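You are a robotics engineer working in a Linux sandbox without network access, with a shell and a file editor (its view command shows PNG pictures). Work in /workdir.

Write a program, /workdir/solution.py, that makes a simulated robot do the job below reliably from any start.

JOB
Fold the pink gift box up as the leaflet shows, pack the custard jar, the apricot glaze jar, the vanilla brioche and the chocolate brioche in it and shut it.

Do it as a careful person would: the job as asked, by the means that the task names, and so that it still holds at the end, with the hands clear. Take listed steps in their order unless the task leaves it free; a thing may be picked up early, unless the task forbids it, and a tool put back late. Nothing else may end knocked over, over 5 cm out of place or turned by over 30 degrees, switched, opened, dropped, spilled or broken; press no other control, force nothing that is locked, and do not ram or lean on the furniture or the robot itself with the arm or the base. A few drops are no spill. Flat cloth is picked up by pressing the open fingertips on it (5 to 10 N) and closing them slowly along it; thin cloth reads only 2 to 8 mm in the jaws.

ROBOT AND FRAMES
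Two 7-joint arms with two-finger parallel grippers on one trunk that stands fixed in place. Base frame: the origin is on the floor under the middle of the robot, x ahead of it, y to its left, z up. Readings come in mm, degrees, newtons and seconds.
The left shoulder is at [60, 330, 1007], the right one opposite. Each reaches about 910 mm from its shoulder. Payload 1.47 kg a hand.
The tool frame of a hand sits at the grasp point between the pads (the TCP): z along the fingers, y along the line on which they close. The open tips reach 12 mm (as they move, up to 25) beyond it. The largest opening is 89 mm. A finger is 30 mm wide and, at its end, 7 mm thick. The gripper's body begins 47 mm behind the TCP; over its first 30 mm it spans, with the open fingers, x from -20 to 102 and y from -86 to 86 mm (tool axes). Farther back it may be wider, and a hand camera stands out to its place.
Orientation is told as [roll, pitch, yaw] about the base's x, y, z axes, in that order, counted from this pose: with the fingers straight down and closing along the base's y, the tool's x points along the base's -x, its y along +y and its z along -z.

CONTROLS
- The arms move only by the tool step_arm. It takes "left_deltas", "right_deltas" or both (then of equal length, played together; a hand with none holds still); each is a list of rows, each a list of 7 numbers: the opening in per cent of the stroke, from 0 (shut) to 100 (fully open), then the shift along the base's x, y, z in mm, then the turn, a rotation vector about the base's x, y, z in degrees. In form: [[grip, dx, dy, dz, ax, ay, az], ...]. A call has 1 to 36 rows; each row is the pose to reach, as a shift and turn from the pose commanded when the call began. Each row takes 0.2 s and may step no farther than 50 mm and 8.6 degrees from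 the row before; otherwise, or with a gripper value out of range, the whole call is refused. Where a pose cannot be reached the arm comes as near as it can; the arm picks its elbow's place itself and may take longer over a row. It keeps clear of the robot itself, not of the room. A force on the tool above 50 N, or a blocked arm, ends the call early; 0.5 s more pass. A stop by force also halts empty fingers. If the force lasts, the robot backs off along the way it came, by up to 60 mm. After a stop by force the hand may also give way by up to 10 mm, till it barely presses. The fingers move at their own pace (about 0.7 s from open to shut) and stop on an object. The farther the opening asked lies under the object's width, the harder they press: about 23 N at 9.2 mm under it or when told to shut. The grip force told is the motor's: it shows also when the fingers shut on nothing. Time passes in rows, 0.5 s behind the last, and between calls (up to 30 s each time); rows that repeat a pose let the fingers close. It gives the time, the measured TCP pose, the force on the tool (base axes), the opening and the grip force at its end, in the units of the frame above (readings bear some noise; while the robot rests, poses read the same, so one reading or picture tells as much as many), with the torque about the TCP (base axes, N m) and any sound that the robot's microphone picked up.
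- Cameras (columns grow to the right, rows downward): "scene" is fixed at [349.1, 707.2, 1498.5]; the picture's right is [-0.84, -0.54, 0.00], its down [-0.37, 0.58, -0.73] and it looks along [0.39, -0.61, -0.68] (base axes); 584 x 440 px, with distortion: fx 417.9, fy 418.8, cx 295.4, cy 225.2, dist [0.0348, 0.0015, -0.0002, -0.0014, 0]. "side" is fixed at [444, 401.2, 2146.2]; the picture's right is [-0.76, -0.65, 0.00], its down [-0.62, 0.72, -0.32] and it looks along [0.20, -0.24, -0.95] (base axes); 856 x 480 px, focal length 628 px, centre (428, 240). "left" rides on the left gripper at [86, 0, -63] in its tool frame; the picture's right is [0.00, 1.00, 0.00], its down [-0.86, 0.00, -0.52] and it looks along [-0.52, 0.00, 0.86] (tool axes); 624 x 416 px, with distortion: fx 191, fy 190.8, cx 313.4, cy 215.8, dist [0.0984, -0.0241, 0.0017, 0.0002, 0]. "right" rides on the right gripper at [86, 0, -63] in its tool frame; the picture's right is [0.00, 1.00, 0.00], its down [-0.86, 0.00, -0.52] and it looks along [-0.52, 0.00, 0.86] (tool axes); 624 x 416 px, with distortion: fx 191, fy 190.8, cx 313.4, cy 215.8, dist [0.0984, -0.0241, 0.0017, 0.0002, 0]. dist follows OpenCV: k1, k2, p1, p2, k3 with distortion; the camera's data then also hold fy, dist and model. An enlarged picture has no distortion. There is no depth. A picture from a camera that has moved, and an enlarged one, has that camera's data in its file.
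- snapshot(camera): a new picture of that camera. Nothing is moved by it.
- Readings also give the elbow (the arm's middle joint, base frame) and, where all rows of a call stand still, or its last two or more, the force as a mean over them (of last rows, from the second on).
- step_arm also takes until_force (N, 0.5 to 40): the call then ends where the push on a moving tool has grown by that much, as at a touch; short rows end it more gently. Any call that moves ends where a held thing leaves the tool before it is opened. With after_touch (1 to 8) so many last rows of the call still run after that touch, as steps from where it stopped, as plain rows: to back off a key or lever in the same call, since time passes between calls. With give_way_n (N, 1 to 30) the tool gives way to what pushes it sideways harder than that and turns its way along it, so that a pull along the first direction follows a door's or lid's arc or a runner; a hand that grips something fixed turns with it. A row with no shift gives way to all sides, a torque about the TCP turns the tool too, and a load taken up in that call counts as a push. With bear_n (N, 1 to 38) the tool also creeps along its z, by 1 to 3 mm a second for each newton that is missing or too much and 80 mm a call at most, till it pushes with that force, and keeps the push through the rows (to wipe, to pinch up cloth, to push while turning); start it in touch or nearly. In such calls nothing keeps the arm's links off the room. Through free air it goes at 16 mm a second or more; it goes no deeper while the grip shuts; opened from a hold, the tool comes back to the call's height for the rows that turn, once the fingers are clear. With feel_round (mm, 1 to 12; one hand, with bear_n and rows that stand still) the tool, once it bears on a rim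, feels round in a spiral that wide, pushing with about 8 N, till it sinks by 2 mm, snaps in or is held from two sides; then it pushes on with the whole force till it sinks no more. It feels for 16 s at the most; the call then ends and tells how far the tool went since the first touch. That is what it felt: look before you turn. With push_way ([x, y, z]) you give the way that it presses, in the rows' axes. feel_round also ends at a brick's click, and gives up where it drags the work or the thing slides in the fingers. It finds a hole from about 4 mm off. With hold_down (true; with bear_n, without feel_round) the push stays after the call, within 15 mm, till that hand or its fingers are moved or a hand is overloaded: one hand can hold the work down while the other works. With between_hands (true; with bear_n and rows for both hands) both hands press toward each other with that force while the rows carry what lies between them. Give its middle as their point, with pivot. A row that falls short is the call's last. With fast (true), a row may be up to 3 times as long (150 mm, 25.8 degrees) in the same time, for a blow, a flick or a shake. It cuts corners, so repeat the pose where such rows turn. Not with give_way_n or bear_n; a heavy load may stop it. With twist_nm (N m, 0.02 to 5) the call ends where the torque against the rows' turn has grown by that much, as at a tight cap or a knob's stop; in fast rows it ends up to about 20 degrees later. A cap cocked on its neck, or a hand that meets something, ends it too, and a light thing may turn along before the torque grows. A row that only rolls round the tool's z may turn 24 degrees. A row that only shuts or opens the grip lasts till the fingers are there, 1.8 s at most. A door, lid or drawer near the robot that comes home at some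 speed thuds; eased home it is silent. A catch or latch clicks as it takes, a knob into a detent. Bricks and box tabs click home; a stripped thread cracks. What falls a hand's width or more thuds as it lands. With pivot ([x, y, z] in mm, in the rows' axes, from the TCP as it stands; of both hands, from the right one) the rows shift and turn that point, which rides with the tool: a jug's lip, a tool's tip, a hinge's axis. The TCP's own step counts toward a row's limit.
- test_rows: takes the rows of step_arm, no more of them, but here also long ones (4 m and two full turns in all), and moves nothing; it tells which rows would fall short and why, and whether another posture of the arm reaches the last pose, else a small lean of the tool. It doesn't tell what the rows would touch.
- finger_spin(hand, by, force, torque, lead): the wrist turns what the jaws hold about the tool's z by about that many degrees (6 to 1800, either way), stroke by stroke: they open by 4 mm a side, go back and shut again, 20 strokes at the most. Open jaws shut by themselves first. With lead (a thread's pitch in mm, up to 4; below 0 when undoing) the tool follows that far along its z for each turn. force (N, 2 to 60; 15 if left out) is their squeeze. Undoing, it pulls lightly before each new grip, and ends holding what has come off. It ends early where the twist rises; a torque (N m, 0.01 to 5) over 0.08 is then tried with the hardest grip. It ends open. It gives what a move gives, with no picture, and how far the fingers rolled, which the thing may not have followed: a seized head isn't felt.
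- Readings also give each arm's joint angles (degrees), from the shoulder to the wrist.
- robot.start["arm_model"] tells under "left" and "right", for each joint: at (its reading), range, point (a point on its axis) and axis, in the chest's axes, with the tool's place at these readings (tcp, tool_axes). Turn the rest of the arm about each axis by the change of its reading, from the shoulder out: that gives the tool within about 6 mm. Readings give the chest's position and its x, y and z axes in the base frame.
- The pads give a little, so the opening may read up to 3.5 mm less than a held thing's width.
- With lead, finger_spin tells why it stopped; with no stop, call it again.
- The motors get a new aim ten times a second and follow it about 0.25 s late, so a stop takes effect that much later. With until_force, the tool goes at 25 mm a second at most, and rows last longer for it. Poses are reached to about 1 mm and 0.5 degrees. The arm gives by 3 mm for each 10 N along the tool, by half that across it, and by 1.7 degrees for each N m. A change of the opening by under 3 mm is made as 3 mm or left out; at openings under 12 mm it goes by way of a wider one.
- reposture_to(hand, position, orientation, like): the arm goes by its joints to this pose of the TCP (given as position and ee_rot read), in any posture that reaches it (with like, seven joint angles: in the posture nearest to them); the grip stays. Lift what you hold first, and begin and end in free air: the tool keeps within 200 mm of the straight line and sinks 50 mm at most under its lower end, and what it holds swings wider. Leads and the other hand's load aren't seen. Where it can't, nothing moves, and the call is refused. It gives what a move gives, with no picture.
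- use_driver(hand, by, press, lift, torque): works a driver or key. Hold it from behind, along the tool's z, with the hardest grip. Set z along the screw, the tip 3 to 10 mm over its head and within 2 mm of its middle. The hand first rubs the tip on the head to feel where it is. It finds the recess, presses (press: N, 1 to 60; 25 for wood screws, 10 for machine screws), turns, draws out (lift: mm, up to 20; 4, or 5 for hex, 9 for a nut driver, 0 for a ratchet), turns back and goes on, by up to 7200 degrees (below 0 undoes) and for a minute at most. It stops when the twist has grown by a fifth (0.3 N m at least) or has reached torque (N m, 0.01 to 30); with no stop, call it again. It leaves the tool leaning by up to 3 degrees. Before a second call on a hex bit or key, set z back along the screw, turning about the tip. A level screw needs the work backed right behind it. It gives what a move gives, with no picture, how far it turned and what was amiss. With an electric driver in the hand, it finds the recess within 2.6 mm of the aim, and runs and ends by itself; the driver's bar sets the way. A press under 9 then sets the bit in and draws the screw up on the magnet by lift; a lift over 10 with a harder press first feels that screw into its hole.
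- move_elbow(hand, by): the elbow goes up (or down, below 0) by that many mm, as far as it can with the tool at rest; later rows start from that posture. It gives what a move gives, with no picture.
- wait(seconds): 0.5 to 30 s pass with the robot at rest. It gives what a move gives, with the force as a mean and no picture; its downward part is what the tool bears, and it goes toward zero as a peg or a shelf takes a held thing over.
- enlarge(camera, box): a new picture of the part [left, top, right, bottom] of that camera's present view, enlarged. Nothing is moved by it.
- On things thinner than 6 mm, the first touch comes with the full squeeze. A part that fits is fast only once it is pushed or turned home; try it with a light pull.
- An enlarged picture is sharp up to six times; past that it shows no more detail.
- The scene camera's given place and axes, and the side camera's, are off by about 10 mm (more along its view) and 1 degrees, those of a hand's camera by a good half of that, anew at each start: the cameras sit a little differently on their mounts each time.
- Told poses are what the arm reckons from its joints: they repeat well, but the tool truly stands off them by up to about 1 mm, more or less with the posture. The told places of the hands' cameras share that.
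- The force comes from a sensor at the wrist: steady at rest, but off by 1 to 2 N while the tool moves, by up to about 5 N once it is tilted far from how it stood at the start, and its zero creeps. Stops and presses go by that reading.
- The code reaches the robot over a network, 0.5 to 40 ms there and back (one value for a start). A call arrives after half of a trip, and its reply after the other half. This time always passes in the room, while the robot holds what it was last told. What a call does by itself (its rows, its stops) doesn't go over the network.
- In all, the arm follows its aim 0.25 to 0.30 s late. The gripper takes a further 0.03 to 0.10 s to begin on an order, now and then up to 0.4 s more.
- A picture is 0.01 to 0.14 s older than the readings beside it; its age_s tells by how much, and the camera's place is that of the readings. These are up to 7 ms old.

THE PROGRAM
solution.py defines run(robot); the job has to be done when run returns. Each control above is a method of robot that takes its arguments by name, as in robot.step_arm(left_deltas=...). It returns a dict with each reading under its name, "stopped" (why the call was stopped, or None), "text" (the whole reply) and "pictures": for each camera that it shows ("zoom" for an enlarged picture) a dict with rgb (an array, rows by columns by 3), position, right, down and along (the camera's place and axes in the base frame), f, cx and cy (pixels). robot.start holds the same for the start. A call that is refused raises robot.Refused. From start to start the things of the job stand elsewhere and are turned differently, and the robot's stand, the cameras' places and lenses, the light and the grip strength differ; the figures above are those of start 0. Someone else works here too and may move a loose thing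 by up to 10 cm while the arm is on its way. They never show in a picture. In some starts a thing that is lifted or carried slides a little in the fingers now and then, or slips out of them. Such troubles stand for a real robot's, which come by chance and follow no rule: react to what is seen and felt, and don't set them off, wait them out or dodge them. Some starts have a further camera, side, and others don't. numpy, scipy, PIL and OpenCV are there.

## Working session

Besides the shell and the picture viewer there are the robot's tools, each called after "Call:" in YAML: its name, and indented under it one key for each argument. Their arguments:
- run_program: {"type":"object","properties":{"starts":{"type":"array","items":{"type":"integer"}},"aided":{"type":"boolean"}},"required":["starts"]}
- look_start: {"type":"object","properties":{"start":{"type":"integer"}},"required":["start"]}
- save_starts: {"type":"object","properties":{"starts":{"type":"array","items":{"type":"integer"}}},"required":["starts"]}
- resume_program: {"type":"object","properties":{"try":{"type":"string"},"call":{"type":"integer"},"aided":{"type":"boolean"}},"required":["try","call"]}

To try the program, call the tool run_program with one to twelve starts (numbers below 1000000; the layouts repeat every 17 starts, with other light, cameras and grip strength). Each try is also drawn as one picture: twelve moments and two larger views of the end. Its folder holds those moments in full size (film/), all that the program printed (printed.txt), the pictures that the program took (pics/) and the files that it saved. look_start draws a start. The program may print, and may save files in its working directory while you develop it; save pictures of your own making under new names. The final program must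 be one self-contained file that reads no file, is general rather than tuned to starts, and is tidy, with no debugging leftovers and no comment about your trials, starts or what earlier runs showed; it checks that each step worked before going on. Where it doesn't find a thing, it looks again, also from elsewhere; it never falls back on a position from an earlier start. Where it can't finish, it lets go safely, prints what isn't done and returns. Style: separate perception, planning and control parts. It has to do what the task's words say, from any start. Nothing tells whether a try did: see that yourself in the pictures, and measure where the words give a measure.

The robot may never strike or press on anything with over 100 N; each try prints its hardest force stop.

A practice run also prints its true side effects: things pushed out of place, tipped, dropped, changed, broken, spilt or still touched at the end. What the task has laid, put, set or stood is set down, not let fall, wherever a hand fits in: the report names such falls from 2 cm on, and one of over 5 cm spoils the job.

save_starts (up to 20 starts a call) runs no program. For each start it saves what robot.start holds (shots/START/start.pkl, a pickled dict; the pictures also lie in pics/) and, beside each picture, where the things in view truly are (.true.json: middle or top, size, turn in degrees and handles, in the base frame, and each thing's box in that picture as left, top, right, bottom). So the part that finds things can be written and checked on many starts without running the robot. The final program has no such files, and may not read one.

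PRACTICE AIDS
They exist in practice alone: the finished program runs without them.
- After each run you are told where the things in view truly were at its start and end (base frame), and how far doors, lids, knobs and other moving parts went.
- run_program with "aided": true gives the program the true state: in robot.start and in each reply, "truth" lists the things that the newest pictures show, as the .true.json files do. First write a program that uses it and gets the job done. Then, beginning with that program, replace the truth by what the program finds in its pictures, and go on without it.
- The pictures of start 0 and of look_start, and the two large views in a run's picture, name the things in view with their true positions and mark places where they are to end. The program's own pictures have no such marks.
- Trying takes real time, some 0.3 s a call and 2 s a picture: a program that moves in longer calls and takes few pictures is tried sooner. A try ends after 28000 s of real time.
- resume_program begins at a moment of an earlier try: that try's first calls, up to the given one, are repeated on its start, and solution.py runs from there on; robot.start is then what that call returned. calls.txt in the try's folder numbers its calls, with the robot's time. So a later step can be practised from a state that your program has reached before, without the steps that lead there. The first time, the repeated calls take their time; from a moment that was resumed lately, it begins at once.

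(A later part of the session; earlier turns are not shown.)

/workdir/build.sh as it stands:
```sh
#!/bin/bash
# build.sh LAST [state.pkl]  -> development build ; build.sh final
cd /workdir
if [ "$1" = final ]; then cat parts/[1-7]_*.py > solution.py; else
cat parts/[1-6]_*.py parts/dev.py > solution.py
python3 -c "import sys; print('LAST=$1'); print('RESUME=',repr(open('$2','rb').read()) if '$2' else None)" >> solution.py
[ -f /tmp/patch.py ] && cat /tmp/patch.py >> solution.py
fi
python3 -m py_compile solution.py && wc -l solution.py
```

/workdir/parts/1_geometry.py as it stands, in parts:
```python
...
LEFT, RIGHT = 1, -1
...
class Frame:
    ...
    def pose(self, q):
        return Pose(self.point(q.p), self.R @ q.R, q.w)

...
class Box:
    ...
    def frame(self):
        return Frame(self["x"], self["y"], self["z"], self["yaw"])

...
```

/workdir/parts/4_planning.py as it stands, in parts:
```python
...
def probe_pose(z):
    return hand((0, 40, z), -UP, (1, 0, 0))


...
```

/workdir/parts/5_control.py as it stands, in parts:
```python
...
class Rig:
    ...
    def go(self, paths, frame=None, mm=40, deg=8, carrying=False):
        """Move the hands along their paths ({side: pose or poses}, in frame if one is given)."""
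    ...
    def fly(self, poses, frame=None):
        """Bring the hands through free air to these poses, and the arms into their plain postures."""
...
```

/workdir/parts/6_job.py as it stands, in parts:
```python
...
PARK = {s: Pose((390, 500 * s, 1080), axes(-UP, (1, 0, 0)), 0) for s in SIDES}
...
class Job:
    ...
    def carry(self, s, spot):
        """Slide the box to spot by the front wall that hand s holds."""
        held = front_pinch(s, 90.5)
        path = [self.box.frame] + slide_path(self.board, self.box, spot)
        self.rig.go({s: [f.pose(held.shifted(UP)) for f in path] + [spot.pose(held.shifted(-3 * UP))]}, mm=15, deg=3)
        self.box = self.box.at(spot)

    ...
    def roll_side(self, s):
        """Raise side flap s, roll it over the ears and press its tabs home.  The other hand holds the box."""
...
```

```bash
cd /workdir; cat parts/6_job.py; cat parts/dev.py
```

```text
# ======================================================================================
# The steps of the job
# ======================================================================================

PLACE = {"x": 5, "y": 5, "yaw": 2}
PARK = {s: Pose((390, 500 * s, 1080), axes(-UP, (1, 0, 0)), 0) for s in SIDES}


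def require(condition, complaint):
    if not condition:
        raise Trouble(complaint)


def arc(pose_at, first, last, step=5):
    return [pose_at(angle) for angle in sweep(first, last, step)]


class Job:
    def __init__(self, robot):
        self.rig = Rig(robot)
        self.box = self.table = self.board = self.scene = None
        self.views, self.packed = [], {}

    # ---- looking

    def pictures(self, box):
        """What both hands' cameras and the scene camera show of the box."""
        self.views = [self.rig.snapshot(NAME[s]) for s in SIDES] + [self.rig.close_up(self.scene, box.corners())]
        return self.views

    def glance(self, folds=None):
        """Measure the box's place and these folds ({panel: how far it may be off}) from where the hands are."""
        box = refit_box(self.pictures(self.box), self.box, {**PLACE, **(folds or {})})
        share, count = agreement(self.views, box)
        require(share > 0.6 and count > 30, "the box does not show as it should")
        self.box = box

    def look(self, folds=None, sides=SIDES):
        """The same from above the box and, failing that, from other places."""
        for turn, higher in ((0, 0), (25, 50), (-20, 50)):
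            above = Frame(self.box["x"], self.box["y"], self.box["z"] + higher, turn)
            self.rig.fly({s: LOOK[s] for s in sides}, above)
            try:
                return self.glance(folds)
            except Trouble:
                pass
        raise Trouble("the box does not show as it should")

    def feel_height(self, box):
        """The table's height, by a touch on the blank."""
        rig = self.rig
        rig.go({LEFT: box.frame.pose(probe_pose(200)), RIGHT: PARK[RIGHT]}, mm=45)
        rig.go({LEFT: probe_pose(18)}, box.frame)
        require(rig.feel(LEFT, -30 * UP, 2) is not None, "the table is not where it seems to be")
        height = rig.measured(LEFT).backed(-tip_length(0)).p[2] - CARD
        rig.go({LEFT: probe_pose(200)}, box.frame)
        return height

    def survey(self):
        """Find the blank, the table's edge and the board, and learn how the cameras sit on their mounts."""
        rig, unknown = self.rig, {"x": 50, "y": 50, "z": 50, "yaw": 10}
        views = [rig.snapshot(camera) for camera in ("scene", "left", "right")]
        self.scene = views[0]
        box = search_flat_blank(views, np.arange(620, 861, 30))
        box = fit_box(views, box, unknown, rig.mounts, (40, 30, 25, 18, 12, 8, 5, 4))
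        middle = Frame(*box.frame.point((55, 0, 0)), 0)
        views = views[1:]
        for poses in SURVEY:
            rig.fly(poses, middle)
            views += [rig.snapshot(NAME[s]) for s in SIDES]
        views.append(rig.close_up(self.scene, box.corners()))
        box = fit_box(views, box, unknown, rig.mounts)
        self.box, self.views = fit_box(views, box.but({"z": self.feel_height(box)}), PLACE, rig.mounts), views
        self.scene.set_mount(rig.mounts["scene"])
        shares = [agreement([view], self.box) for view in views]
        require(sum(count for _, count in shares) > 500 and all(share > 0.7 or count < 60 for share, count in shares),
                "the flat blank is not found")
        self.table = find_table_edge(views, self.box)
        require(self.table is not None, "the table's edge is not found")
        self.board = find_board(views + [self.scene], self.table)
        require(self.board is not None, "the board is not found")
        self.look()

    # ---- the front and back walls

    def bring_to_edge(self):
        """Slide the blank square to the table's edge, so that its front panel overhangs."""
        rig, lead = self.rig, vec(-4, 0, 0)
        for attempt in range(7):
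            spot = working_spot(self.table, self.board, self.box, 80, margin=18)
            off = vec(*spot.local(self.box.frame.o)[:2], wrap(self.box["yaw"] - spot.yaw))
            if -6 < off[0] < 5 and -8 < off[1] < 25 and abs(off[2]) < 3:
                return
            frame = self.box.frame
            rig.go({s: [drag_pose(s, frame, z) for z in (200, 60)] for s in SIDES}, mm=45)
            self.glance()
            if np.linalg.norm(self.box.frame.o - frame.o) < 10:
                # The blank lags behind the fingers, so they go on by a share of what was missing before.
                lead = np.clip(lead - 0.6 * off * (attempt > 0), (-12, -5, -3), (12, 5, 3))
                path = slide_path(self.board, self.box, Frame(*spot.point((*lead[:2], 0)), spot.yaw + lead[2]))
                rig.go({s: drag_pose(s, frame, 12) for s in SIDES})
                rig.go({s: drag_pose(s, frame, -2) for s in SIDES}, mm=4)
                rig.go({s: [drag_pose(s, f, -2) for f in path] for s in SIDES}, mm=10)
                rig.go({s: [drag_pose(s, path[-1], z) for z in (4, 15, 200)] for s in SIDES})
                self.box = self.box.at(spot)
            self.look()
        raise Trouble("the blank will not slide to the table's edge")

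    def fold_back_wall(self):
        """Tip the blank over the table's edge to get a finger under it, hold it down and swing the wall over."""
        rig, flat = self.rig, self.box["back"] < 30
        if flat:
            self.bring_to_edge()
        frame, first = self.box.frame, 20 if flat else self.box["back"] - 12
        beside = back_push(first).shifted((0, 65, 0))
        rig.prepare(LEFT, [beside.shifted((0, 0, 130)), beside] + arc(back_push, first, 142, 12), frame)
        rig.go({LEFT: beside}, frame)
        if flat:
            edge = -self.table.local(frame.point((0, -35, 0)))[0]
            rig.prepare(RIGHT, [seesaw_pose(edge, 0, 130), seesaw_pose(edge, 26), hold_from_front(60)], frame)
            rig.go({RIGHT: seesaw_pose(edge, 0, 12)}, frame)
            rig.go({RIGHT: [seesaw_pose(edge, a, -a / 17) for a in (0, 13, 26)]}, frame, mm=3)
        rig.go({LEFT: back_push(first)}, frame, mm=15)
        if flat:
            rig.go({RIGHT: [seesaw_pose(edge, 13), seesaw_pose(edge, 0, 10)]}, frame, mm=4)
            rig.go({RIGHT: seesaw_pose(edge, 0, 90)}, frame)
        rig.prepare(RIGHT, [hold_from_front(110), hold_from_front(-8)], frame)
        rig.go({RIGHT: hold_from_front(30)}, frame)
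        rig.go({RIGHT: hold_from_front(-8)}, frame, mm=5)
        rig.go({LEFT: arc(back_push, first, 142, 4)}, frame, mm=15)
        rig.wait(30)
        rig.go({LEFT: arc(back_push, 142, 68, 4)}, frame, mm=15)
        rig.go({LEFT: [back_push(68).shifted(d) for d in ((0, 80, 20), (-40, 140, 150))],
                RIGHT: [hold_from_front(15), hold_from_front(140).shifted((-20, -50, 0))]}, frame)
        self.box = self.box.but({"back": 78, "lid": -6})
        self.look({"back": 20, "lid": 8, ("back ear", LEFT): 10, ("back ear", RIGHT): 10, ("wing", LEFT): 8})
        require(self.box["back"] > 62, "the back wall does not stand")

    def fold_front_wall(self):
        """Lift the overhanging front panel, then crease it far past upright with the bottom held down."""
        rig, flat = self.rig, self.box["front"] < 30
        if flat:
            self.bring_to_edge()
        frame, first = self.box.frame, -12 if flat else self.box["front"] - 18
        before = front_push(first).shifted((-32, 0, 0))
        rig.prepare(LEFT, [hold_from_left(0, 150).shifted((-30, 60, 0)), hold_from_left(0, -5)], frame)
        rig.go({LEFT: hold_from_left(0, 15)}, frame)
        rig.prepare(RIGHT, [before.shifted((30, -60, 150)), before] + arc(front_push, first, 142, 15), frame)
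        rig.go({RIGHT: [before.shifted((0, 0, 70)), before]}, frame)
        rig.go({LEFT: hold_from_left(0, -5), RIGHT: front_push(first)}, frame, mm=8)
        rig.go({RIGHT: arc(front_push, first, 110, 4) + arc(front_push, 110, 50, 4)}, frame, mm=15)
        rig.go({LEFT: [hold_from_left(0, 12), hold_from_left(35, 12)]}, frame)
        rig.go({LEFT: hold_from_left(35, -5)}, frame, mm=5)
        rig.go({RIGHT: arc(front_push, 50, 142, 4)}, frame, mm=15)
        rig.wait(30)
        rig.go({RIGHT: arc(front_push, 142, 62, 4)}, frame, mm=15)
        rig.go({LEFT: [hold_from_left(35, 15), hold_from_left(10, 150).shifted((0, 70, 0))],
                RIGHT: [front_push(62).shifted(d) for d in ((-30, -30, 40), (-20, -70, 150))]}, frame)
        self.box = self.box.but({"front": 79})
        self.look({"front": 20, "back": 4, "lid": 4})
        require(self.box["front"] > 62, "the front wall does not stand")

    # ---- the ears

    def hold_front_wall(self, s):
        """Take the front wall in hand s and stand it upright."""
        rig, frame, angle = self.rig, self.box.frame, self.box["front"]
        rig.go({-s: PARK[-s]}, mm=45)
        rig.prepare(s, [front_pinch(s, angle, 45, 190), front_pinch(s, angle, 45)], frame)
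        rig.go({s: front_pinch(s, angle, 45)}, frame)
        rig.grip({s: 0})
        require(1 < rig.measured(s).w < 6, "the front wall is not in the hand")
        rig.go({s: [front_pinch(s, 90.5), front_pinch(s, 90.5).shifted((0, 0, -3))]}, frame, mm=8)
        self.box = self.box.but({"front": 90.5})

    def carry(self, s, spot):
        """Slide the box to spot by the front wall that hand s holds."""
        held = front_pinch(s, 90.5)
        path = [self.box.frame] + slide_path(self.board, self.box, spot)
        self.rig.go({s: [f.pose(held.shifted(UP)) for f in path] + [spot.pose(held.shifted(-3 * UP))]}, mm=15, deg=3)
        self.box = self.box.at(spot)

    def free_front_wall(self, s):
        self.rig.grip({s: 40})
        self.rig.go({s: front_pinch(s, 88, 40, 170)}, self.box.frame)

    def side_spot(self):
        """A place for folding the sides, with room for the right hand beside the board."""
        room = [ear_push(RIGHT, end, 85, angle).shifted((0, -out, 0))
                for end in (1, -1) for angle, out in ((-30, 40), (30, 0), (140, 0))]
        return working_spot(self.table, self.board, self.box, max(84, 470 - self.table.o[0]), room, 15)

    def fold_ears(self, s):
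        """Crease both ears of side s inward while the other hand holds the front wall."""
        rig = self.rig
        self.hold_front_wall(-s)
        self.carry(-s, self.side_spot())
        self.look({"back": 4, "lid": 4, ("back ear", s): 10, ("front ear", s): 5}, [s])
        frame, out = self.box.frame, vec(0, 45 * s, 0)
        for end, wall in ((1, "back"), (-1, "front")):
            push = functools.partial(ear_push, s, end, self.box[wall])
            first = min(self.box[wall + " ear", s], 50) - 25
            rig.prepare(s, [push(first).shifted(out + 110 * UP), push(first), push(70), push(142)], frame)
            rig.go({s: [push(first).shifted(out), push(first)]}, frame)
            rig.go({s: arc(push, first, 142, 8)}, frame, mm=12)
            rig.wait(10)
            rig.go({s: arc(push, 142, 60, 8) + [push(60).shifted(out + 40 * UP)]}, frame, mm=12)
            self.box = self.box.but({(wall + " ear", s): 82})
        rig.shift(s, 100 * UP)
        self.free_front_wall(-s)
        self.box = self.box.but({"front": 80})
        self.look({"front": 5, "back": 5, "lid": 4, ("back ear", s): 15, ("front ear", s): 15})
        require(min(self.box["back ear", s], self.box["front ear", s]) > 62, f"a {NAME[s]} ear does not stay in")

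    # ---- the side walls

    def square_walls(self):
        """Stand both walls upright by pressing on the left ears, then keep them so by the right ears."""
        rig, frame = self.rig, self.box.frame
        rig.prepare(LEFT, [ear_press(200, 88), ear_press(60, 60)], frame)
        rig.prepare(RIGHT, [ears_pinch(170, 45).shifted((-25, 0, 0)), ears_pinch(32, 45)], frame)
        rig.go({LEFT: ear_press(88, 88)}, frame)
        rig.go({LEFT: ear_press(68, 88)}, frame, mm=3)
        steps = ((67, 76), (66, 64), (63, 56), (61, 56), (61, 62))
        rig.go({LEFT: [ear_press(z, w) for z, w in steps for _ in range(3)]}, frame)
        rig.shift(LEFT, UP * (rig.measured(LEFT).p[2] + 2 - rig.aim[LEFT].p[2]), mm=1)
        rig.go({RIGHT: [ears_pinch(90, 45).shifted((-15, 0, 0)), ears_pinch(32, 45)]}, frame)
        rig.grip({RIGHT: 0})
        require(1 < rig.measured(RIGHT).w < 7, "the right ears are not in the hand")
        rig.go({LEFT: [ear_press(90, 62), ear_press(170, 66)]}, frame)
        rig.shift(RIGHT, -3 * UP)
        self.box = self.box.but({"front": 89.5, "back": 89.5, ("back ear", RIGHT): 90, ("front ear", RIGHT): 90})

    def roll_side(self, s):
        """Raise side flap s, roll it over the ears and press its tabs home.  The other hand holds the box."""
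        rig, frame = self.rig, self.box.frame
        lift, roll = functools.partial(flap_lift, s), functools.partial(flap_roll, s)
        first, held = 22, rig.aim[-s]
        rig.prepare(s, [lift(first).backed(60).shifted(110 * UP)] + arc(lift, first, 90, 35) + arc(roll, 0, 180, 15), frame)
        tilted = held.turned(frame.R[:, 0], 15 * s, frame.point((0, -103 * s, 0))).shifted(3 * UP)
        rig.go({s: frame.pose(lift(first).backed(60)), -s: tilted}, deg=3)
        rig.go({s: lift(first)}, frame, mm=15)
        rig.go({-s: held}, deg=3)
        rig.go({s: arc(lift, first, 90)}, frame, mm=15)
        rig.go({s: arc(roll, 0, 180)}, frame, mm=8)
        rig.grip({s: 4})
        rig.shift(s, -7 * UP, mm=2)
        rig.grip({s: 40})
        rig.shift(s, frame.R @ (-40, 0, 90))
        rig.go({s: [seat_pose(s, 115), seat_pose(s, 82)]}, frame)
        rig.feel(s, -30 * UP, 25)
        rig.go({s: [seat_pose(s, 110), seat_pose(s, 170).shifted((-30, 30 * s, 0))]}, frame)
        self.box = self.box.but({("outer", s): 90, ("top", s): 90, ("inner", s): 90, "front": 89.5, "back": 89.5,
                                 ("back ear", s): 90, ("front ear", s): 90})

    def check_side(self, s, clicks):
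        self.look({"lid": 4, ("outer", s): 15, ("top", s): 15})
        require(self.rig.clicks > clicks and self.box["outer", s] > 80, f"the {NAME[s]} wall is not locked")
        self.box = self.box.but({("outer", s): 90, ("top", s): 90})

    def fold_left_wall(self):
        clicks = self.rig.clicks
        self.square_walls()
        self.roll_side(LEFT)
        self.rig.grip({RIGHT: 30})
        self.rig.go({RIGHT: [ears_pinch(80, 30).shifted((-10, 0, 0)), ears_pinch(170, 30).shifted((-40, 0, 0))]}, self.box.frame)
        self.check_side(LEFT, clicks)

    def fold_right_wall(self):
        clicks = self.rig.clicks
        self.hold_front_wall(LEFT)
        self.roll_side(RIGHT)
        self.carry(LEFT, working_spot(self.table, self.board, self.box, max(118, 490 - self.table.o[0]), margin=85))
        self.free_front_wall(LEFT)
        self.check_side(RIGHT, clicks)

    # ---- packing

    def locate(self, views, item, near, reach):
        """The item's foot, on the board or else on the table or in the box."""
< truncated lines 283-290 >
...ws = []
        for spot in spots:
            reach = spot - self.rig.arm[RIGHT].shoulder[:2]
            self.rig.fly({RIGHT: grasp_pose((*spot, self.box["z"] + 200), np.degrees(np.arctan2(*reach[::-1])), 30, 88)})
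            views.append(self.rig.snapshot("right"))
        near = np.mean(spots, axis=0)
        feet = {item: self.locate(views, item, near, 200 + abs(spots - near).max()) for item in ITEMS}
        return {item: foot for item, foot in feet.items() if foot is not None}

    def look_into_box(self):
        """Measure the box's place, and tell which items stand in it and where."""
        self.look({"lid": 5}, [RIGHT])
        frame = self.box.frame
        self.rig.go({RIGHT: grasp_pose((-25, 0, 150), 0, 30, 88)}, frame)
        view = self.rig.snapshot("right")
        feet = {item: find_item([view], item, frame.o, 110, frame.o[2] + CARD) for item in ITEMS}
        self.packed = {item: foot for item, foot in feet.items()
                       if foot is not None and (abs(frame.local(foot)[:2]) < (50, 85)).all()}

    def search_item(self, item):
        """Look for the item over the board and then round about.  Gives the feet of all that show."""
        middle, front = self.board.mean(axis=0), self.box.frame.point((-30, -220, 0))[:2]
        for spots in ([middle], [middle + (60, -70), middle + (-40, 60)], [front, (front + middle) / 2]):
            feet = self.look_for_items(np.array(spots))
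            if item in feet:
                return feet
        raise Trouble(f"the {item.name} is not found")

    def pick_up(self, item):
        """Take the item in the right hand, following it if it is moved meanwhile."""
        rig, feet = self.rig, self.search_item(item)
        foot = feet.pop(item)
        obstacles = np.vstack([box_points(self.box)] + [item_points(*other) for other in feet.items()])
        for _ in range(4):
            azimuth = grasp_azimuth(item, foot, rig.arm[RIGHT].shoulder, obstacles)
            above = grasp_pose(foot + 60 * UP, azimuth, item.tilt, item.width + 22)
            rig.go({RIGHT: [above.shifted(50 * UP), above]})
            before, foot = foot, self.locate([rig.snapshot("right")], item, foot, 120)
            require(foot is not None, f"the {item.name} is no longer where it was")
            if np.linalg.norm(foot - before) < 10:
                break
        rig.go({RIGHT: grasp_pose(foot + 45 * UP, azimuth, item.tilt, item.width + 22)})
        require(rig.feel(RIGHT, -45 * UP, 4) is None, f"the hand cannot get round the {item.name}")
        rig.grip({RIGHT: item.squeeze})
        require(item.holds(rig.measured(RIGHT).w), f"the {item.name} is not in the hand")
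        rig.go({RIGHT: rig.aim[RIGHT].shifted(8 * UP)}, mm=4, carrying=True)
        rig.go({RIGHT: grasp_pose((*foot[:2], self.box["z"] + 75), azimuth, item.tilt, item.squeeze)}, mm=25, carrying=True)
        return self.box.frame.local(foot)

    def put_in(self, item, start):
        """Carry the item round the front of the open lid and set it down in its place."""
        rig, frame, (u, v) = self.rig, self.box.frame, item.slot
        route = [(start[0], min(start[1], -240), 78), (-25, -220, 88), (-25, v, 88), (min(u, 21), v, 80), (u, v, 52), (u, v, 15)]
        rig.go({RIGHT: [grasp_pose(p, 0, item.tilt, item.squeeze) for p in route]}, frame, mm=30, carrying=True)
        require(item.holds(rig.measured(RIGHT).w), f"the {item.name} has slipped from the hand")
        rig.feel(RIGHT, -28 * UP, 2)
        rig.grip({RIGHT: item.width + 9})
        rig.go({RIGHT: [grasp_pose(p, 0, item.tilt, item.width + 9) for p in ((u - 10, v, 55), (-40, v, 110))]}, frame)

    def pack(self, item):
        self.rig.fly({LEFT: PARK[LEFT]})
        if item not in self.packed:
            self.put_in(item, self.pick_up(item))
            self.look_into_box()
        require(item in self.packed, f"the {item.name} does not stand in the box")

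    # ---- the lid

    def crease_tuck(self):
        """Fold the tuck flap over in the right hand's jaws while the left hand holds the box."""
        rig = self.rig
        self.look({"lid": 5, "tuck": 10})
        frame, lid, tuck = self.box.frame, self.box["lid"], self.box["tuck"]
        rig.prepare(LEFT, [wall_pinch(-60, 170, 30), wall_pinch(-10, 50, 30)], frame)
        rig.go({LEFT: [wall_pinch(-45, 130, 30), wall_pinch(-10, 50, 30)]}, frame)
        rig.grip({LEFT: 0})
        require(4 < rig.measured(LEFT).w < 14, "the left wall is not in the hand")
        rig.shift(LEFT, -3 * UP)
        over = arc(lambda a: tuck_pinch(np.interp(a, [0, 60, 140], [lid, -8, -25]), a), tuck, 142, 6)
        back = arc(lambda a: tuck_pinch(np.interp(a, [80, 142], [lid - 2, -25]), a), 142, 80, 7)
        near = tuck_pinch(lid, tuck, 50)
        rig.prepare(RIGHT, [near.backed(90), near] + over, frame)
        rig.go({RIGHT: near}, frame)
        rig.grip({RIGHT: 0})
        require(1 < rig.measured(RIGHT).w < 6, "the tuck flap is not in the hand")
        rig.go({RIGHT: over}, frame, mm=10)
        rig.wait(15)
        rig.go({RIGHT: back}, frame)
        rig.grip({s: 30 for s in SIDES})
        rig.go({RIGHT: back[-1].opened(30).backed(90), LEFT: wall_pinch(-55, 150, 30)}, frame)
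        self.box = self.box.but({"tuck": 80})
        self.look({"lid": 8, "tuck": 15})
        require(self.box["tuck"] > 60, "the tuck flap does not stay folded")

    def crease_wings(self):
        """With a wing in each hand, bend the lid forward a little, then fold the wings."""
        rig, frame, lid = self.rig, self.box.frame, self.box["lid"]
        wing = {s: self.box["wing", s] for s in SIDES}
        bend = {s: arc(lambda a: wing_pinch(s, a, wing[s]).shifted(-1.5 * UP), lid, 30, 6)
                + arc(lambda a: wing_pinch(s, a, wing[s]), 30, 3, 6) for s in SIDES}
        fold = {s: [wing_pinch(s, 3, a) for a in np.linspace(wing[s], 78, 12)]
                + arc(lambda a: wing_pinch(s, np.interp(a, [40, 78], [11, 3]), a), 78, 40) for s in SIDES}
        near = {s: wing_pinch(s, lid, wing[s], 40) for s in SIDES}
        for s in SIDES:
            rig.prepare(s, [near[s].backed(90), near[s]] + bend[s] + fold[s], frame)
        rig.go(near, frame)
        rig.grip({s: 0 for s in SIDES})
        require(all(1 < rig.measured(s).w < 6 for s in SIDES), "a wing is not in the hand")
        rig.go(bend, frame, mm=10)
        rig.go(fold, frame, mm=10)
        rig.grip({s: 25 for s in SIDES})
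        rig.go({s: fold[s][-1].opened(25).backed(70) for s in SIDES}, frame)
        self.box = self.box.but({"lid": 11, ("wing", LEFT): 38, ("wing", RIGHT): 38})
        self.look({"lid": 8, "tuck": 5, ("wing", LEFT): 12, ("wing", RIGHT): 12})
        require(min(self.box["wing", s] for s in SIDES) > 22, "a wing does not stay folded")

    def lower_lid(self):
        """Press the wings in and push the lid down till they are between the side walls."""
        rig, frame, lid = self.rig, self.box.frame, self.box["lid"]
        for s in SIDES:
            beside = lid_corner(s, lid, gap=6, out=80)
            rig.prepare(s, [beside.shifted(50 * UP), beside, lid_corner(s, lid), lid_corner(s, 69)], frame)
        rig.go({s: lid_corner(s, lid, gap=6, out=80) for s in SIDES}, frame)
        rig.go({s: lid_corner(s, lid, gap=6) for s in SIDES}, frame, mm=6)
        rig.go({s: arc(functools.partial(lid_corner, s), lid, 52) for s in SIDES}, frame, mm=8)
        rig.go({s: [lid_corner(s, 52, opening, out=8) for opening in (50, 65, 80)] for s in SIDES}, frame, mm=4)
        rig.go({RIGHT: [lid_corner(RIGHT, 52, 80, 25, out) for out in (12, 110)]}, frame)
        self.box = self.box.at(Frame(*frame.point((-8, 0, 0)), frame.yaw))
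        self.box = self.box.but({"lid": 47, ("wing", LEFT): 88, ("wing", RIGHT): 88})

    def shut_lid(self):
        """With the left hand on the lid, steer the tuck flap in behind the front wall and press the lid home."""
        rig = self.rig
        self.lower_lid()
        ready = tuck_push(52, 60, 38)
        rig.go({RIGHT: ready.shifted((-60, -110, 30))}, self.box.frame)
        self.glance({"x": 10, "lid": 8, "tuck": 5})
        frame = self.box.frame
        rig.go({LEFT: lid_corner(LEFT, 52, 80, out=8), RIGHT: ready.shifted((-20, 0, 0))}, frame, mm=20)
        rig.go({RIGHT: arc(lambda a: tuck_push(52, a, 33), 60, 119, 8)}, frame, mm=8)
        rig.go({LEFT: arc(lambda a: lid_corner(LEFT, a, 80, out=8), 52, 69, 4),
                RIGHT: arc(lambda a: tuck_push(a, 119, np.interp(a, [52, 69], [33, 23])), 52, 69, 4)}, frame, mm=5)
        rig.shift(RIGHT, frame.R @ (-40, -20, 20), mm=10)
        rig.go({RIGHT: [rig.aim[RIGHT].shifted(50 * UP)] + [frame.pose(lid_press(a)) for a in (50, 66)]}, mm=15)
        rig.go({RIGHT: lid_press(74)}, frame, mm=3)
        rig.go({LEFT: [lid_corner(LEFT, 69, 80, 30, 8), lid_corner(LEFT, 69, 80, 60, 100)]}, frame)
        rig.go({RIGHT: arc(lid_press, 74, 85, 3)}, frame, mm=4)
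        rig.feel(RIGHT, frame.pose(lid_press(90, 12)).p - rig.aim[RIGHT].p, 15)
        rig.shift(RIGHT, 20 * UP, mm=5)
        rig.shift(RIGHT, 100 * UP)
        self.box = self.box.but({"lid": 89, "tuck": 90})
        self.look({"lid": 20})
        require(self.box["lid"] > 84, "the lid does not stay shut")

    def steps(self):
        return [("finding the blank and the board", self.survey),
                ("folding the back wall", self.fold_back_wall),
                ("folding the front wall", self.fold_front_wall),
                ("folding the left ears", functools.partial(self.fold_ears, LEFT)),
                ("folding the right ears", functools.partial(self.fold_ears, RIGHT)),
                ("folding the left wall", self.fold_left_wall),
                ("folding the right wall", self.fold_right_wall),
                *[(f"packing the {item.name}", functools.partial(self.pack, item)) for item in ITEMS],
                ("folding the tuck flap", self.crease_tuck),
                ("folding the lid's wings", self.crease_wings),
                ("shutting the lid", self.shut_lid)]


# ---------------------------------------------------------------- development wrapper
import pickle, traceback, sys, os
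TN={"front wall":"front","back wall":"back","lid":"lid","tuck flap":"tuck"}
for _s in SIDES:
    for a,b in (("front ear","front ear"),("back ear","back ear"),("lid wing","wing"),("outer wall","outer"),("wall top","top"),("inner wall","inner")): TN[f"{NAME[_s]} {a}"]=(b,_s)
def short(k): return k if isinstance(k,str) else NAME[k[1]][0].upper()+"".join(w[0] for w in k[0].split())
FILM=None; JOB=[]
class Spy:
    def __init__(s,robot): s.r=robot; s.start=robot.start; s.Refused=robot.Refused; s.truth={}; s.when={}; s.n=0; s.k=0; s.moved=0; s.see(robot.start)
    def see(s,r):
        for t in r.get("truth") or []:
            n=t["name"].replace("pink gift box","").strip() or "box"; n=TN.get(n,n); s.truth[n]=t; s.when[n]=s.n
    def __getattr__(s,name):
        def call(**k):
            try: r=getattr(s.r,name)(**k)
            except s.Refused as e: print("   refused",name,str(e)[:90]); s.n+=1; raise
            s.n+=1
            if name in("step_arm","reposture_to","wait"): s.moved=s.n
            s.see(r)
            ex=[l for l in r["text"].split("\n") if ("heard" in l or "stopped in" in l or "out of reach" in l or "fall short" in l) and "as much as was" not in l]
            if FILM and name in("step_arm","reposture_to") and FILM[0]<=s.k<FILM[1]:
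                fr=[f for f in traceback.extract_stack() if f.name not in("call","go","shift","grip","feel","note","fly","prepare","reposture")][-1]
                px=JOB[0].scene.project(JOB[0].box.frame.point(FILM[2])); h=FILM[3]*JOB[0].scene.focal[0]/JOB[0].scene.depth(JOB[0].box.frame.point(FILM[2]))
                s.see(s.r.enlarge(camera="scene",box=[int(max(px[0]-h,0)),int(max(px[1]-h*.75,0)),int(px[0]+h),int(px[1]+h*.75)]))
                if not all(n in s.fresh() for n in FILM[4]): s.see(s.r.snapshot(camera="side" if "side" in s.start["pictures"] else "left"))
                print(f"   f{s.k} {name[:4]} L{fr.lineno}"," ".join(f"{short(n)}={s.truth[n]['now']:.0f}" for n in FILM[4] if n in s.fresh()),*[np.round(r[h+"_wrist_force"]).astype(int) for h in("left","right")],*[round(r[h+"_opening"]) for h in("left","right")])
            s.k+=name in("step_arm","reposture_to")
            if ex: print(f"   #{s.r._n} {name[:4]}",re.sub(r"the commanded pose.*|\(1 is at the shoulder\)|row \d+, ","", " | ".join(ex))[:170])
            return r
        return call
    def fresh(s): return [k for k in s.truth if s.when[k]>=s.moved]
def tell(job,tag,folds=()):
    sp=job.rig.robot; b=job.box; o=f"{tag} #{sp.r._n} box {b['x']:.1f},{b['y']:.1f},{b['yaw']:.1f} ag%.2f/%d"%agreement(job.views,b)
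    if "box" in sp.fresh():
        t=sp.truth["box"]; o+=f" err({b['x']-t['centre'][0]:.1f},{b['y']-t['centre'][1]:.1f},{wrap(b['yaw']-90-t['yaw']):.1f})"+(f" TILT{t['tilt']}" if t.get('tilt',0)>1 else "")
    for k in PANELS:
        t=sp.truth[k]["now"] if k in sp.fresh() and "now" in sp.truth[k] else None
        if k in folds: o+=f" {short(k)}={b[k]:.0f}"+(f"/{t:.0f}" if t is not None else "")
        elif t is not None and abs(t-b[k])>2.5: o+=f" ({short(k)}={b[k]:.0f}/{t:.0f})"
    print(o)
def spy_on(job):
    g=job.glance
    def glance(folds=None):
        try: g(folds)
        finally: tell(job,"  see",folds or ())
    job.glance=glance
def peek(job,tag,*names):
    sp=job.rig.robot
    for cam in ("side","left","right","scene"):
        if all(n in sp.fresh() for n in names): break
        try: sp.snapshot(camera=cam)
        except Exception: pass
    print(f"  peek {tag} #{sp.r._n}"," ".join(f"{short(n)}={sp.truth[n]['now']:.1f}" for n in names if n in sp.fresh()),*[np.round(job.rig.force(s),1) for s in SIDES],[round(job.rig.measured(s).w,1) for s in SIDES])
def run(robot):
    job=Job(Spy(robot)); JOB.append(job); spy_on(job); steps=job.steps(); first=0
    if RESUME:
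        d=pickle.loads(RESUME); first=d.pop("i"); job.rig.mounts=d.pop("mounts")
        job.box=Box(d.pop("box")); job.table=Frame(*d.pop("table")); pk=d.pop('pk',{}); job.packed={i:pk[i.name] for i in ITEMS if i.name in pk}; job.__dict__.update(d); job.scene=job.rig.snapshot("scene")
    for i,(name,step) in list(enumerate(steps))[first:LAST]:
        try: step()
        except Trouble as e:
            print("TROUBLE",name,e,"line",[f.lineno for f in traceback.extract_tb(sys.exc_info()[2])][1:3]); return
        if i==0: tell(job,"survey"); print("   z %.1f edge %.1f yaw %.1f"%(job.box["z"],job.table.o[0],job.table.yaw),np.round(job.board.mean(0)),[(c[0],np.round(m,1).tolist()) for c,m in job.rig.mounts.items()])
        pickle.dump(dict(i=i+1,mounts=job.rig.mounts,box=job.box.values,table=(*job.table.o,job.table.yaw),board=job.board,pk={i.name:f for i,f in job.packed.items()}),open(f"state{i+1}.pkl","wb"))
        print(f"== {i+1} done: {name} resume {robot._n-1} t={job.rig.readings['time']:.0f}")
```

```bash
cd /workdir; sed -n 278,294p parts/6_job.py; ls runs | tail -8
```

```text
    # ---- packing

    def locate(self, views, item, near, reach):
        """The item's foot, on the board or else on the table or in the box."""
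        foot = find_item(views, item, near, reach, self.box["z"] + BOARD_HEIGHT)
        if foot is None or board_gap(self.board, [foot])[0] > 0:
            foot = find_item(views, item, near, reach, self.box["z"] + 1)
        return foot

    def look_for_items(self, spots):
        """Where the items stand, seen by the right hand from above these spots."""
        views = []
        for spot in spots:
            reach = spot - self.rig.arm[RIGHT].shoulder[:2]
            self.rig.fly({RIGHT: grasp_pose((*spot, self.box["z"] + 200), np.degrees(np.arctan2(*reach[::-1])), 30, 88)})
            views.append(self.rig.snapshot("right"))
052_start1
052_start12
053_start19
053_start28
053_start45
053_start6
054_start1
055_start1
```

```bash
cd /workdir; python3 - <<'E'
import re
p='parts/6_job.py'; s=open(p).read()
s=s.replace("""        rig.go({LEFT: box.frame.pose(probe_pose(200)), RIGHT: PARK[RIGHT]}, mm=45)
""","""        rig.fly({LEFT: box.frame.pose(probe_pose(200)), RIGHT: PARK[RIGHT]})
""")
s=s.replace("""        rig.go({-s: PARK[-s]}, mm=45)
""","""        rig.fly({-s: PARK[-s]})
""")
s=s.replace("""        self.roll_side(RIGHT)
        self.carry(""","""        self.roll_side(RIGHT)
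        self.rig.fly({RIGHT: PARK[RIGHT]})
        self.carry(""")
open(p,'w').write(s)
E
./build.sh 7 runs/052_start12/state3.pkl
```

```text
1731 solution.py
```

Call:
resume_program:
  try: "052_start12"
  call: 108
  aided: true

```text
start 12: the program ran to its end; ended at 468 s after 87 calls; force stops 0; side effects: giftbox right front ear is still touched; giftbox right back ear is still touched; giftbox left side is still touched; giftbox left inner is still touched; picture: runs/056_start12/film.png
truly, at the start (base frame, mm): pink gift box middle [475.0, 268.0, 741.0], turned -102.0 degrees; custard jar middle [445.0, -73.0, 774.0], turned 171.0 degrees; pink gift box inside top [479.0, 267.0, 743.0], turned -102.0 degrees; apricot glaze jar middle [520.0, -175.0, 774.0], turned 171.0 degrees; vanilla brioche middle [534.0, -86.0, 774.0], turned -9.0 degrees; chocolate brioche middle [431.0, -162.0, 774.0], turned -9.0 degrees; small serving board middle [483.0, -124.0, 746.0], turned 171.0 degrees; pink gift box right front ear middle [352.0, 163.0, 741.0], turned to -0.0 degrees (shut 90.0, open 0.0); pink gift box front wall middle [378.0, 289.0, 741.0], turned to 0.0 degrees (shut 90.0, open 0.0); pink gift box right outer wall middle [446.0, 132.0, 741.0], turned to 0.0 degrees (shut 90.0, open 0.0); pink gift box right inner wall middle [430.0, 57.0, 741.0], turned to 0.0 degrees (shut 90.0, open 0.0); pink gift box right wall top middle [438.0, 94.0, 741.0], turned to 0.0 degrees (shut 90.0, open 0.0); pink gift box right back ear middle [544.0, 122.0, 741.0], turned to 0.0 degrees (shut 90.0, open 0.0); pink gift box back wall middle [572.0, 247.0, 741.0], turned to -0.0 degrees (shut 90.0, open 0.0); pink gift box left front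 ear middle [406.0, 415.0, 741.0], turned to -0.0 degrees (shut 90.0, open 0.0); pink gift box left outer wall middle [504.0, 404.0, 741.0], turned to 0.0 degrees (shut 90.0, open 0.0)
truly, at the end (base frame, mm): pink gift box middle [475.0, 281.0, 741.0], turned -90.0 degrees; custard jar middle [445.0, -73.0, 774.0], turned 171.0 degrees; pink gift box inside top [479.0, 281.0, 743.0], turned -90.0 degrees; apricot glaze jar middle [520.0, -175.0, 774.0], turned 171.0 degrees; vanilla brioche middle [534.0, -86.0, 774.0], turned -9.0 degrees; chocolate brioche middle [431.0, -162.0, 774.0], turned -9.0 degrees; pink gift box left wall top middle [475.0, 381.0, 815.0], turned to 36.5 degrees (shut 90.0, open 0.0); pink gift box left inner wall middle [475.0, 358.0, 791.0], turned to 104.2 degrees (shut 90.0, open 0.0); pink gift box right front ear middle [438.0, 181.0, 776.0], turned to 90.4 degrees (shut 90.0, open 0.0); pink gift box left outer wall middle [475.0, 384.0, 777.0], turned to 90.3 degrees (shut 90.0, open 0.0); pink gift box left front ear middle [439.0, 381.0, 776.0], turned to 90.0 degrees (shut 90.0, open 0.0); pink gift box right back ear middle [517.0, 181.0, 781.0], turned to 90.4 degrees (shut 90.0, open 0.0); pink gift box right outer wall middle [473.0, 142.0, 742.0], turned to 0.6 degrees (shut 90.0, open 0.0); pink gift box left back ear middle [518.0, 379.0, 781.0], turned to 91.9 degrees (shut 90.0, open 0.0); pink gift box right wall top middle [473.0, 103.0, 742.0], turned to 1.0 degrees (shut 90.0, open 0.0); pink gift box front wall middle [410.0, 281.0, 777.0], turned to 88.6 degrees (shut 90.0, open 0.0)
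truly, parts that move: pink gift box right front ear turns from 90 (shut) to 0 (open) degrees: -0 at the start, -0.3 to 139.5 on the way, 90.4 at the end; pink gift box front wall turns from 90 (shut) to 0 (open) degrees: 0 at the start, -4.8 to 134.3 on the way, 88.6 at the end; pink gift box right outer wall turns from 90 (shut) to 0 (open) degrees: 0 at the start, 0 to 13.1 on the way, 0.6 at the end; pink gift box right inner wall turns from 90 (shut) to 0 (open) degrees: 0 at the start, 0 to 0.1 on the way, 0.1 at the end; pink gift box right wall top turns from 90 (shut) to 0 (open) degrees: 0 at the start, 0 to 1 on the way, 1 at the end; pink gift box right back ear turns from 90 (shut) to 0 (open) degrees: 0 at the start, -1.2 to 140.7 on the way, 90.4 at the end; pink gift box back wall turns from 90 (shut) to 0 (open) degrees: -0 at the start, -1 to 137.6 on the way, 77.3 at the end; pink gift box left front ear turns from 90 (shut) to 0 (open) degrees: -0 at the start, -0.6 to 140.9 on the way, 90 at the end
  see #15 box 473.4,278.5,-0.4 ag0.94/409 err(1.4,-1.5,-0.4) back=76/74 lid=-1/1 Lfe=-0/-1 Lbe=-2
  see #35 box 472.9,277.7,-0.5 ag0.97/649 err(0.9,-2.3,-0.5) front=80/80 back=68 lid=-1/0 Lfe=85/83 Lbe=83/82
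== 4 done: folding the left ears resume 34 t=334
  see #49 box 473.2,278.5,-0.5 ag0.97/299 err(1.2,-2.5,-0.5) back=68/68 lid=-0/0 Rfe=-3/-0 Rbe=-3
  see #69 box 474.4,280.0,-0.5 ag0.95/711 err(1.4,-2.0,-0.5) front=81/80 back=68 lid=-2/0 Rfe=82/82 Rbe=84/83
== 5 done: folding the right ears resume 68 t=424
   #88 step left hand out of reach, approached as far as the arm can: row 32 (row 32: the arm would meet the other arm; short by 6.0 mm and 2.0 degrees)
TROUBLE folding the left wall a pose is out of reach line [1472, 1453]
```

View /workdir/runs/056_start12/film.png

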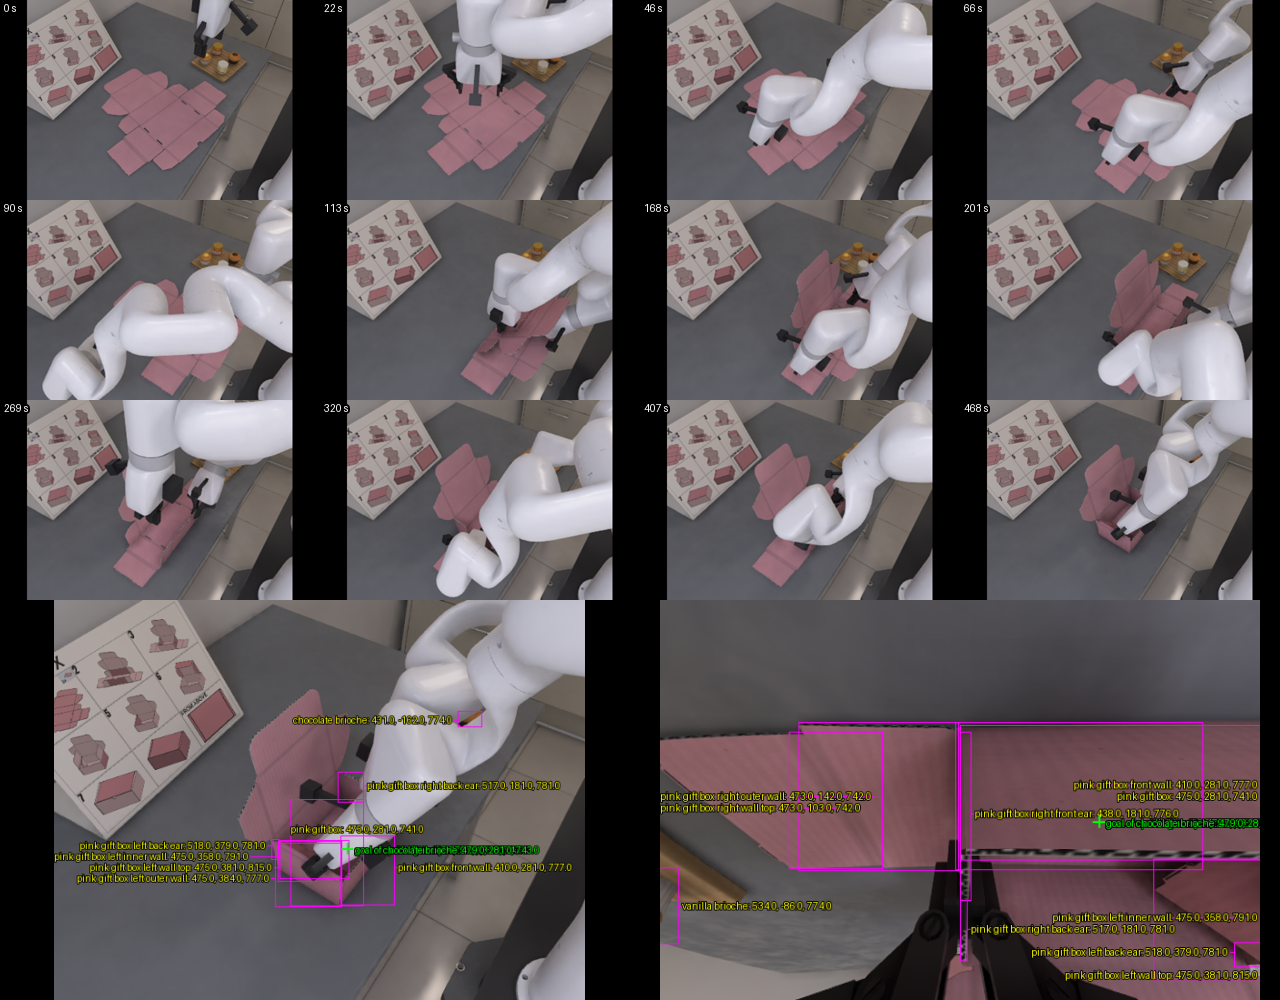

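```bash
cd /workdir; cat runs/056_start12/calls.txt | tail -60 | cut -c1-220; ls runs/056_start12 runs/056_start12/film; grep -n "def earpinch" -A12 src/steps.py; grep -n "def square" -B2 -A32 src/steps.py
```

```text
136 326.9 s step_arm
137 328.3 s step_arm
138 332.2 s step_arm
139 333.6 s reposture_to
140 333.6 s snapshot
141 333.7 s snapshot
142 333.7 s enlarge
143 338.5 s step_arm
144 341.0 s reposture_to
145 346.0 s step_arm
146 348.2 s step_arm
147 348.2 s test_rows
148 349.6 s step_arm
149 351.3 s step_arm
150 352.5 s step_arm
151 355.5 s step_arm
152 359.2 s step_arm
153 361.2 s reposture_to
154 361.2 s snapshot
155 361.3 s snapshot
156 361.3 s enlarge
157 364.0 s step_arm
158 364.0 s test_rows
159 365.6 s step_arm
160 371.6 s step_arm
161 382.1 s wait
162 386.3 s step_arm
163 388.4 s step_arm
164 388.5 s test_rows
165 390.9 s step_arm
166 396.0 s step_arm
167 406.6 s wait
168 410.7 s step_arm
169 411.9 s step_arm
170 414.1 s step_arm
171 416.3 s step_arm
172 421.4 s step_arm
173 424.4 s step_arm
174 424.4 s snapshot
175 424.4 s snapshot
176 424.5 s enlarge
177 427.2 s step_arm
178 427.3 s test_rows
179 431.6 s step_arm
180 431.7 s test_rows
181 432.8 s step_arm
182 434.8 s step_arm
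183 438.4 s step_arm
184 440.6 s step_arm
185 442.9 s step_arm
186 444.7 s step_arm
187 446.7 s step_arm
188 447.5 s step_arm
189 450.9 s step_arm
190 450.9 s test_rows
191 452.8 s step_arm
192 455.0 s step_arm
193 456.8 s step_arm
194 460.4 s step_arm
195 468.3 s step_arm
runs/056_start12:
calls.txt
film
film.png
pics
printed.txt
solution.py
state4.pkl
state5.pkl

runs/056_start12/film:
00_0s.png
01_22s.png
02_46s.png
03_66s.png
04_90s.png
05_113s.png
06_168s.png
07_201s.png
08_269s.png
09_320s.png
10_407s.png
11_468s.png
156:def earpinch(fr,s,u,z,w,l=32): return hand(fr,[u,s*100,z],lean([1,0],l),[1,0,0],0).opened(w)
157-def grab_ears(g,s,fr):
158-    h=NAME[s]; L=lambda say:look(g,say,[h],at=(0,s*100,40),mm=130)
159-    g.go(**{h:[earpinch(fr,s,-40,130,45),earpinch(fr,s,11,44,45)]}); g.go(**{h:[g.cmd[h].opened(0)]*4}); L("ears pinched")
160-    g.go(**{h:earpinch(fr,s,8,34,0)},mm=3); L("half")
161-    g.go(**{h:earpinch(fr,s,5,24,0)},mm=3); L("slid")
162-def keyLift(fr,s,a):
163-    r=np.interp(a,[10,90],[127,120]); m=(sin(a),-cos(a))
164-    return sidepose(fr,s,(r*cos(a)+1.5*m[0],1.5+r*sin(a)+1.5*m[1]),m,np.interp(a,[10,50],[53,62]),0,fwd=np.interp(a,[10,80],[10,30]))
165-def side_wall(g,s,fr,press=0):
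166-    h,o=NAME[s],NAME[-s]; L=lambda say:look(g,say,[h],at=(0,s*110,50),mm=120)
167-    H=g.cmd[o]; T=H.turned(fr[1][:,0],10*s,W(fr,[0,-s*103,0])).shifted([0,0,3])
168-    S=keyLift(fr,s,10); out=fr[1]@np.array([0,s*45,0.0])
```

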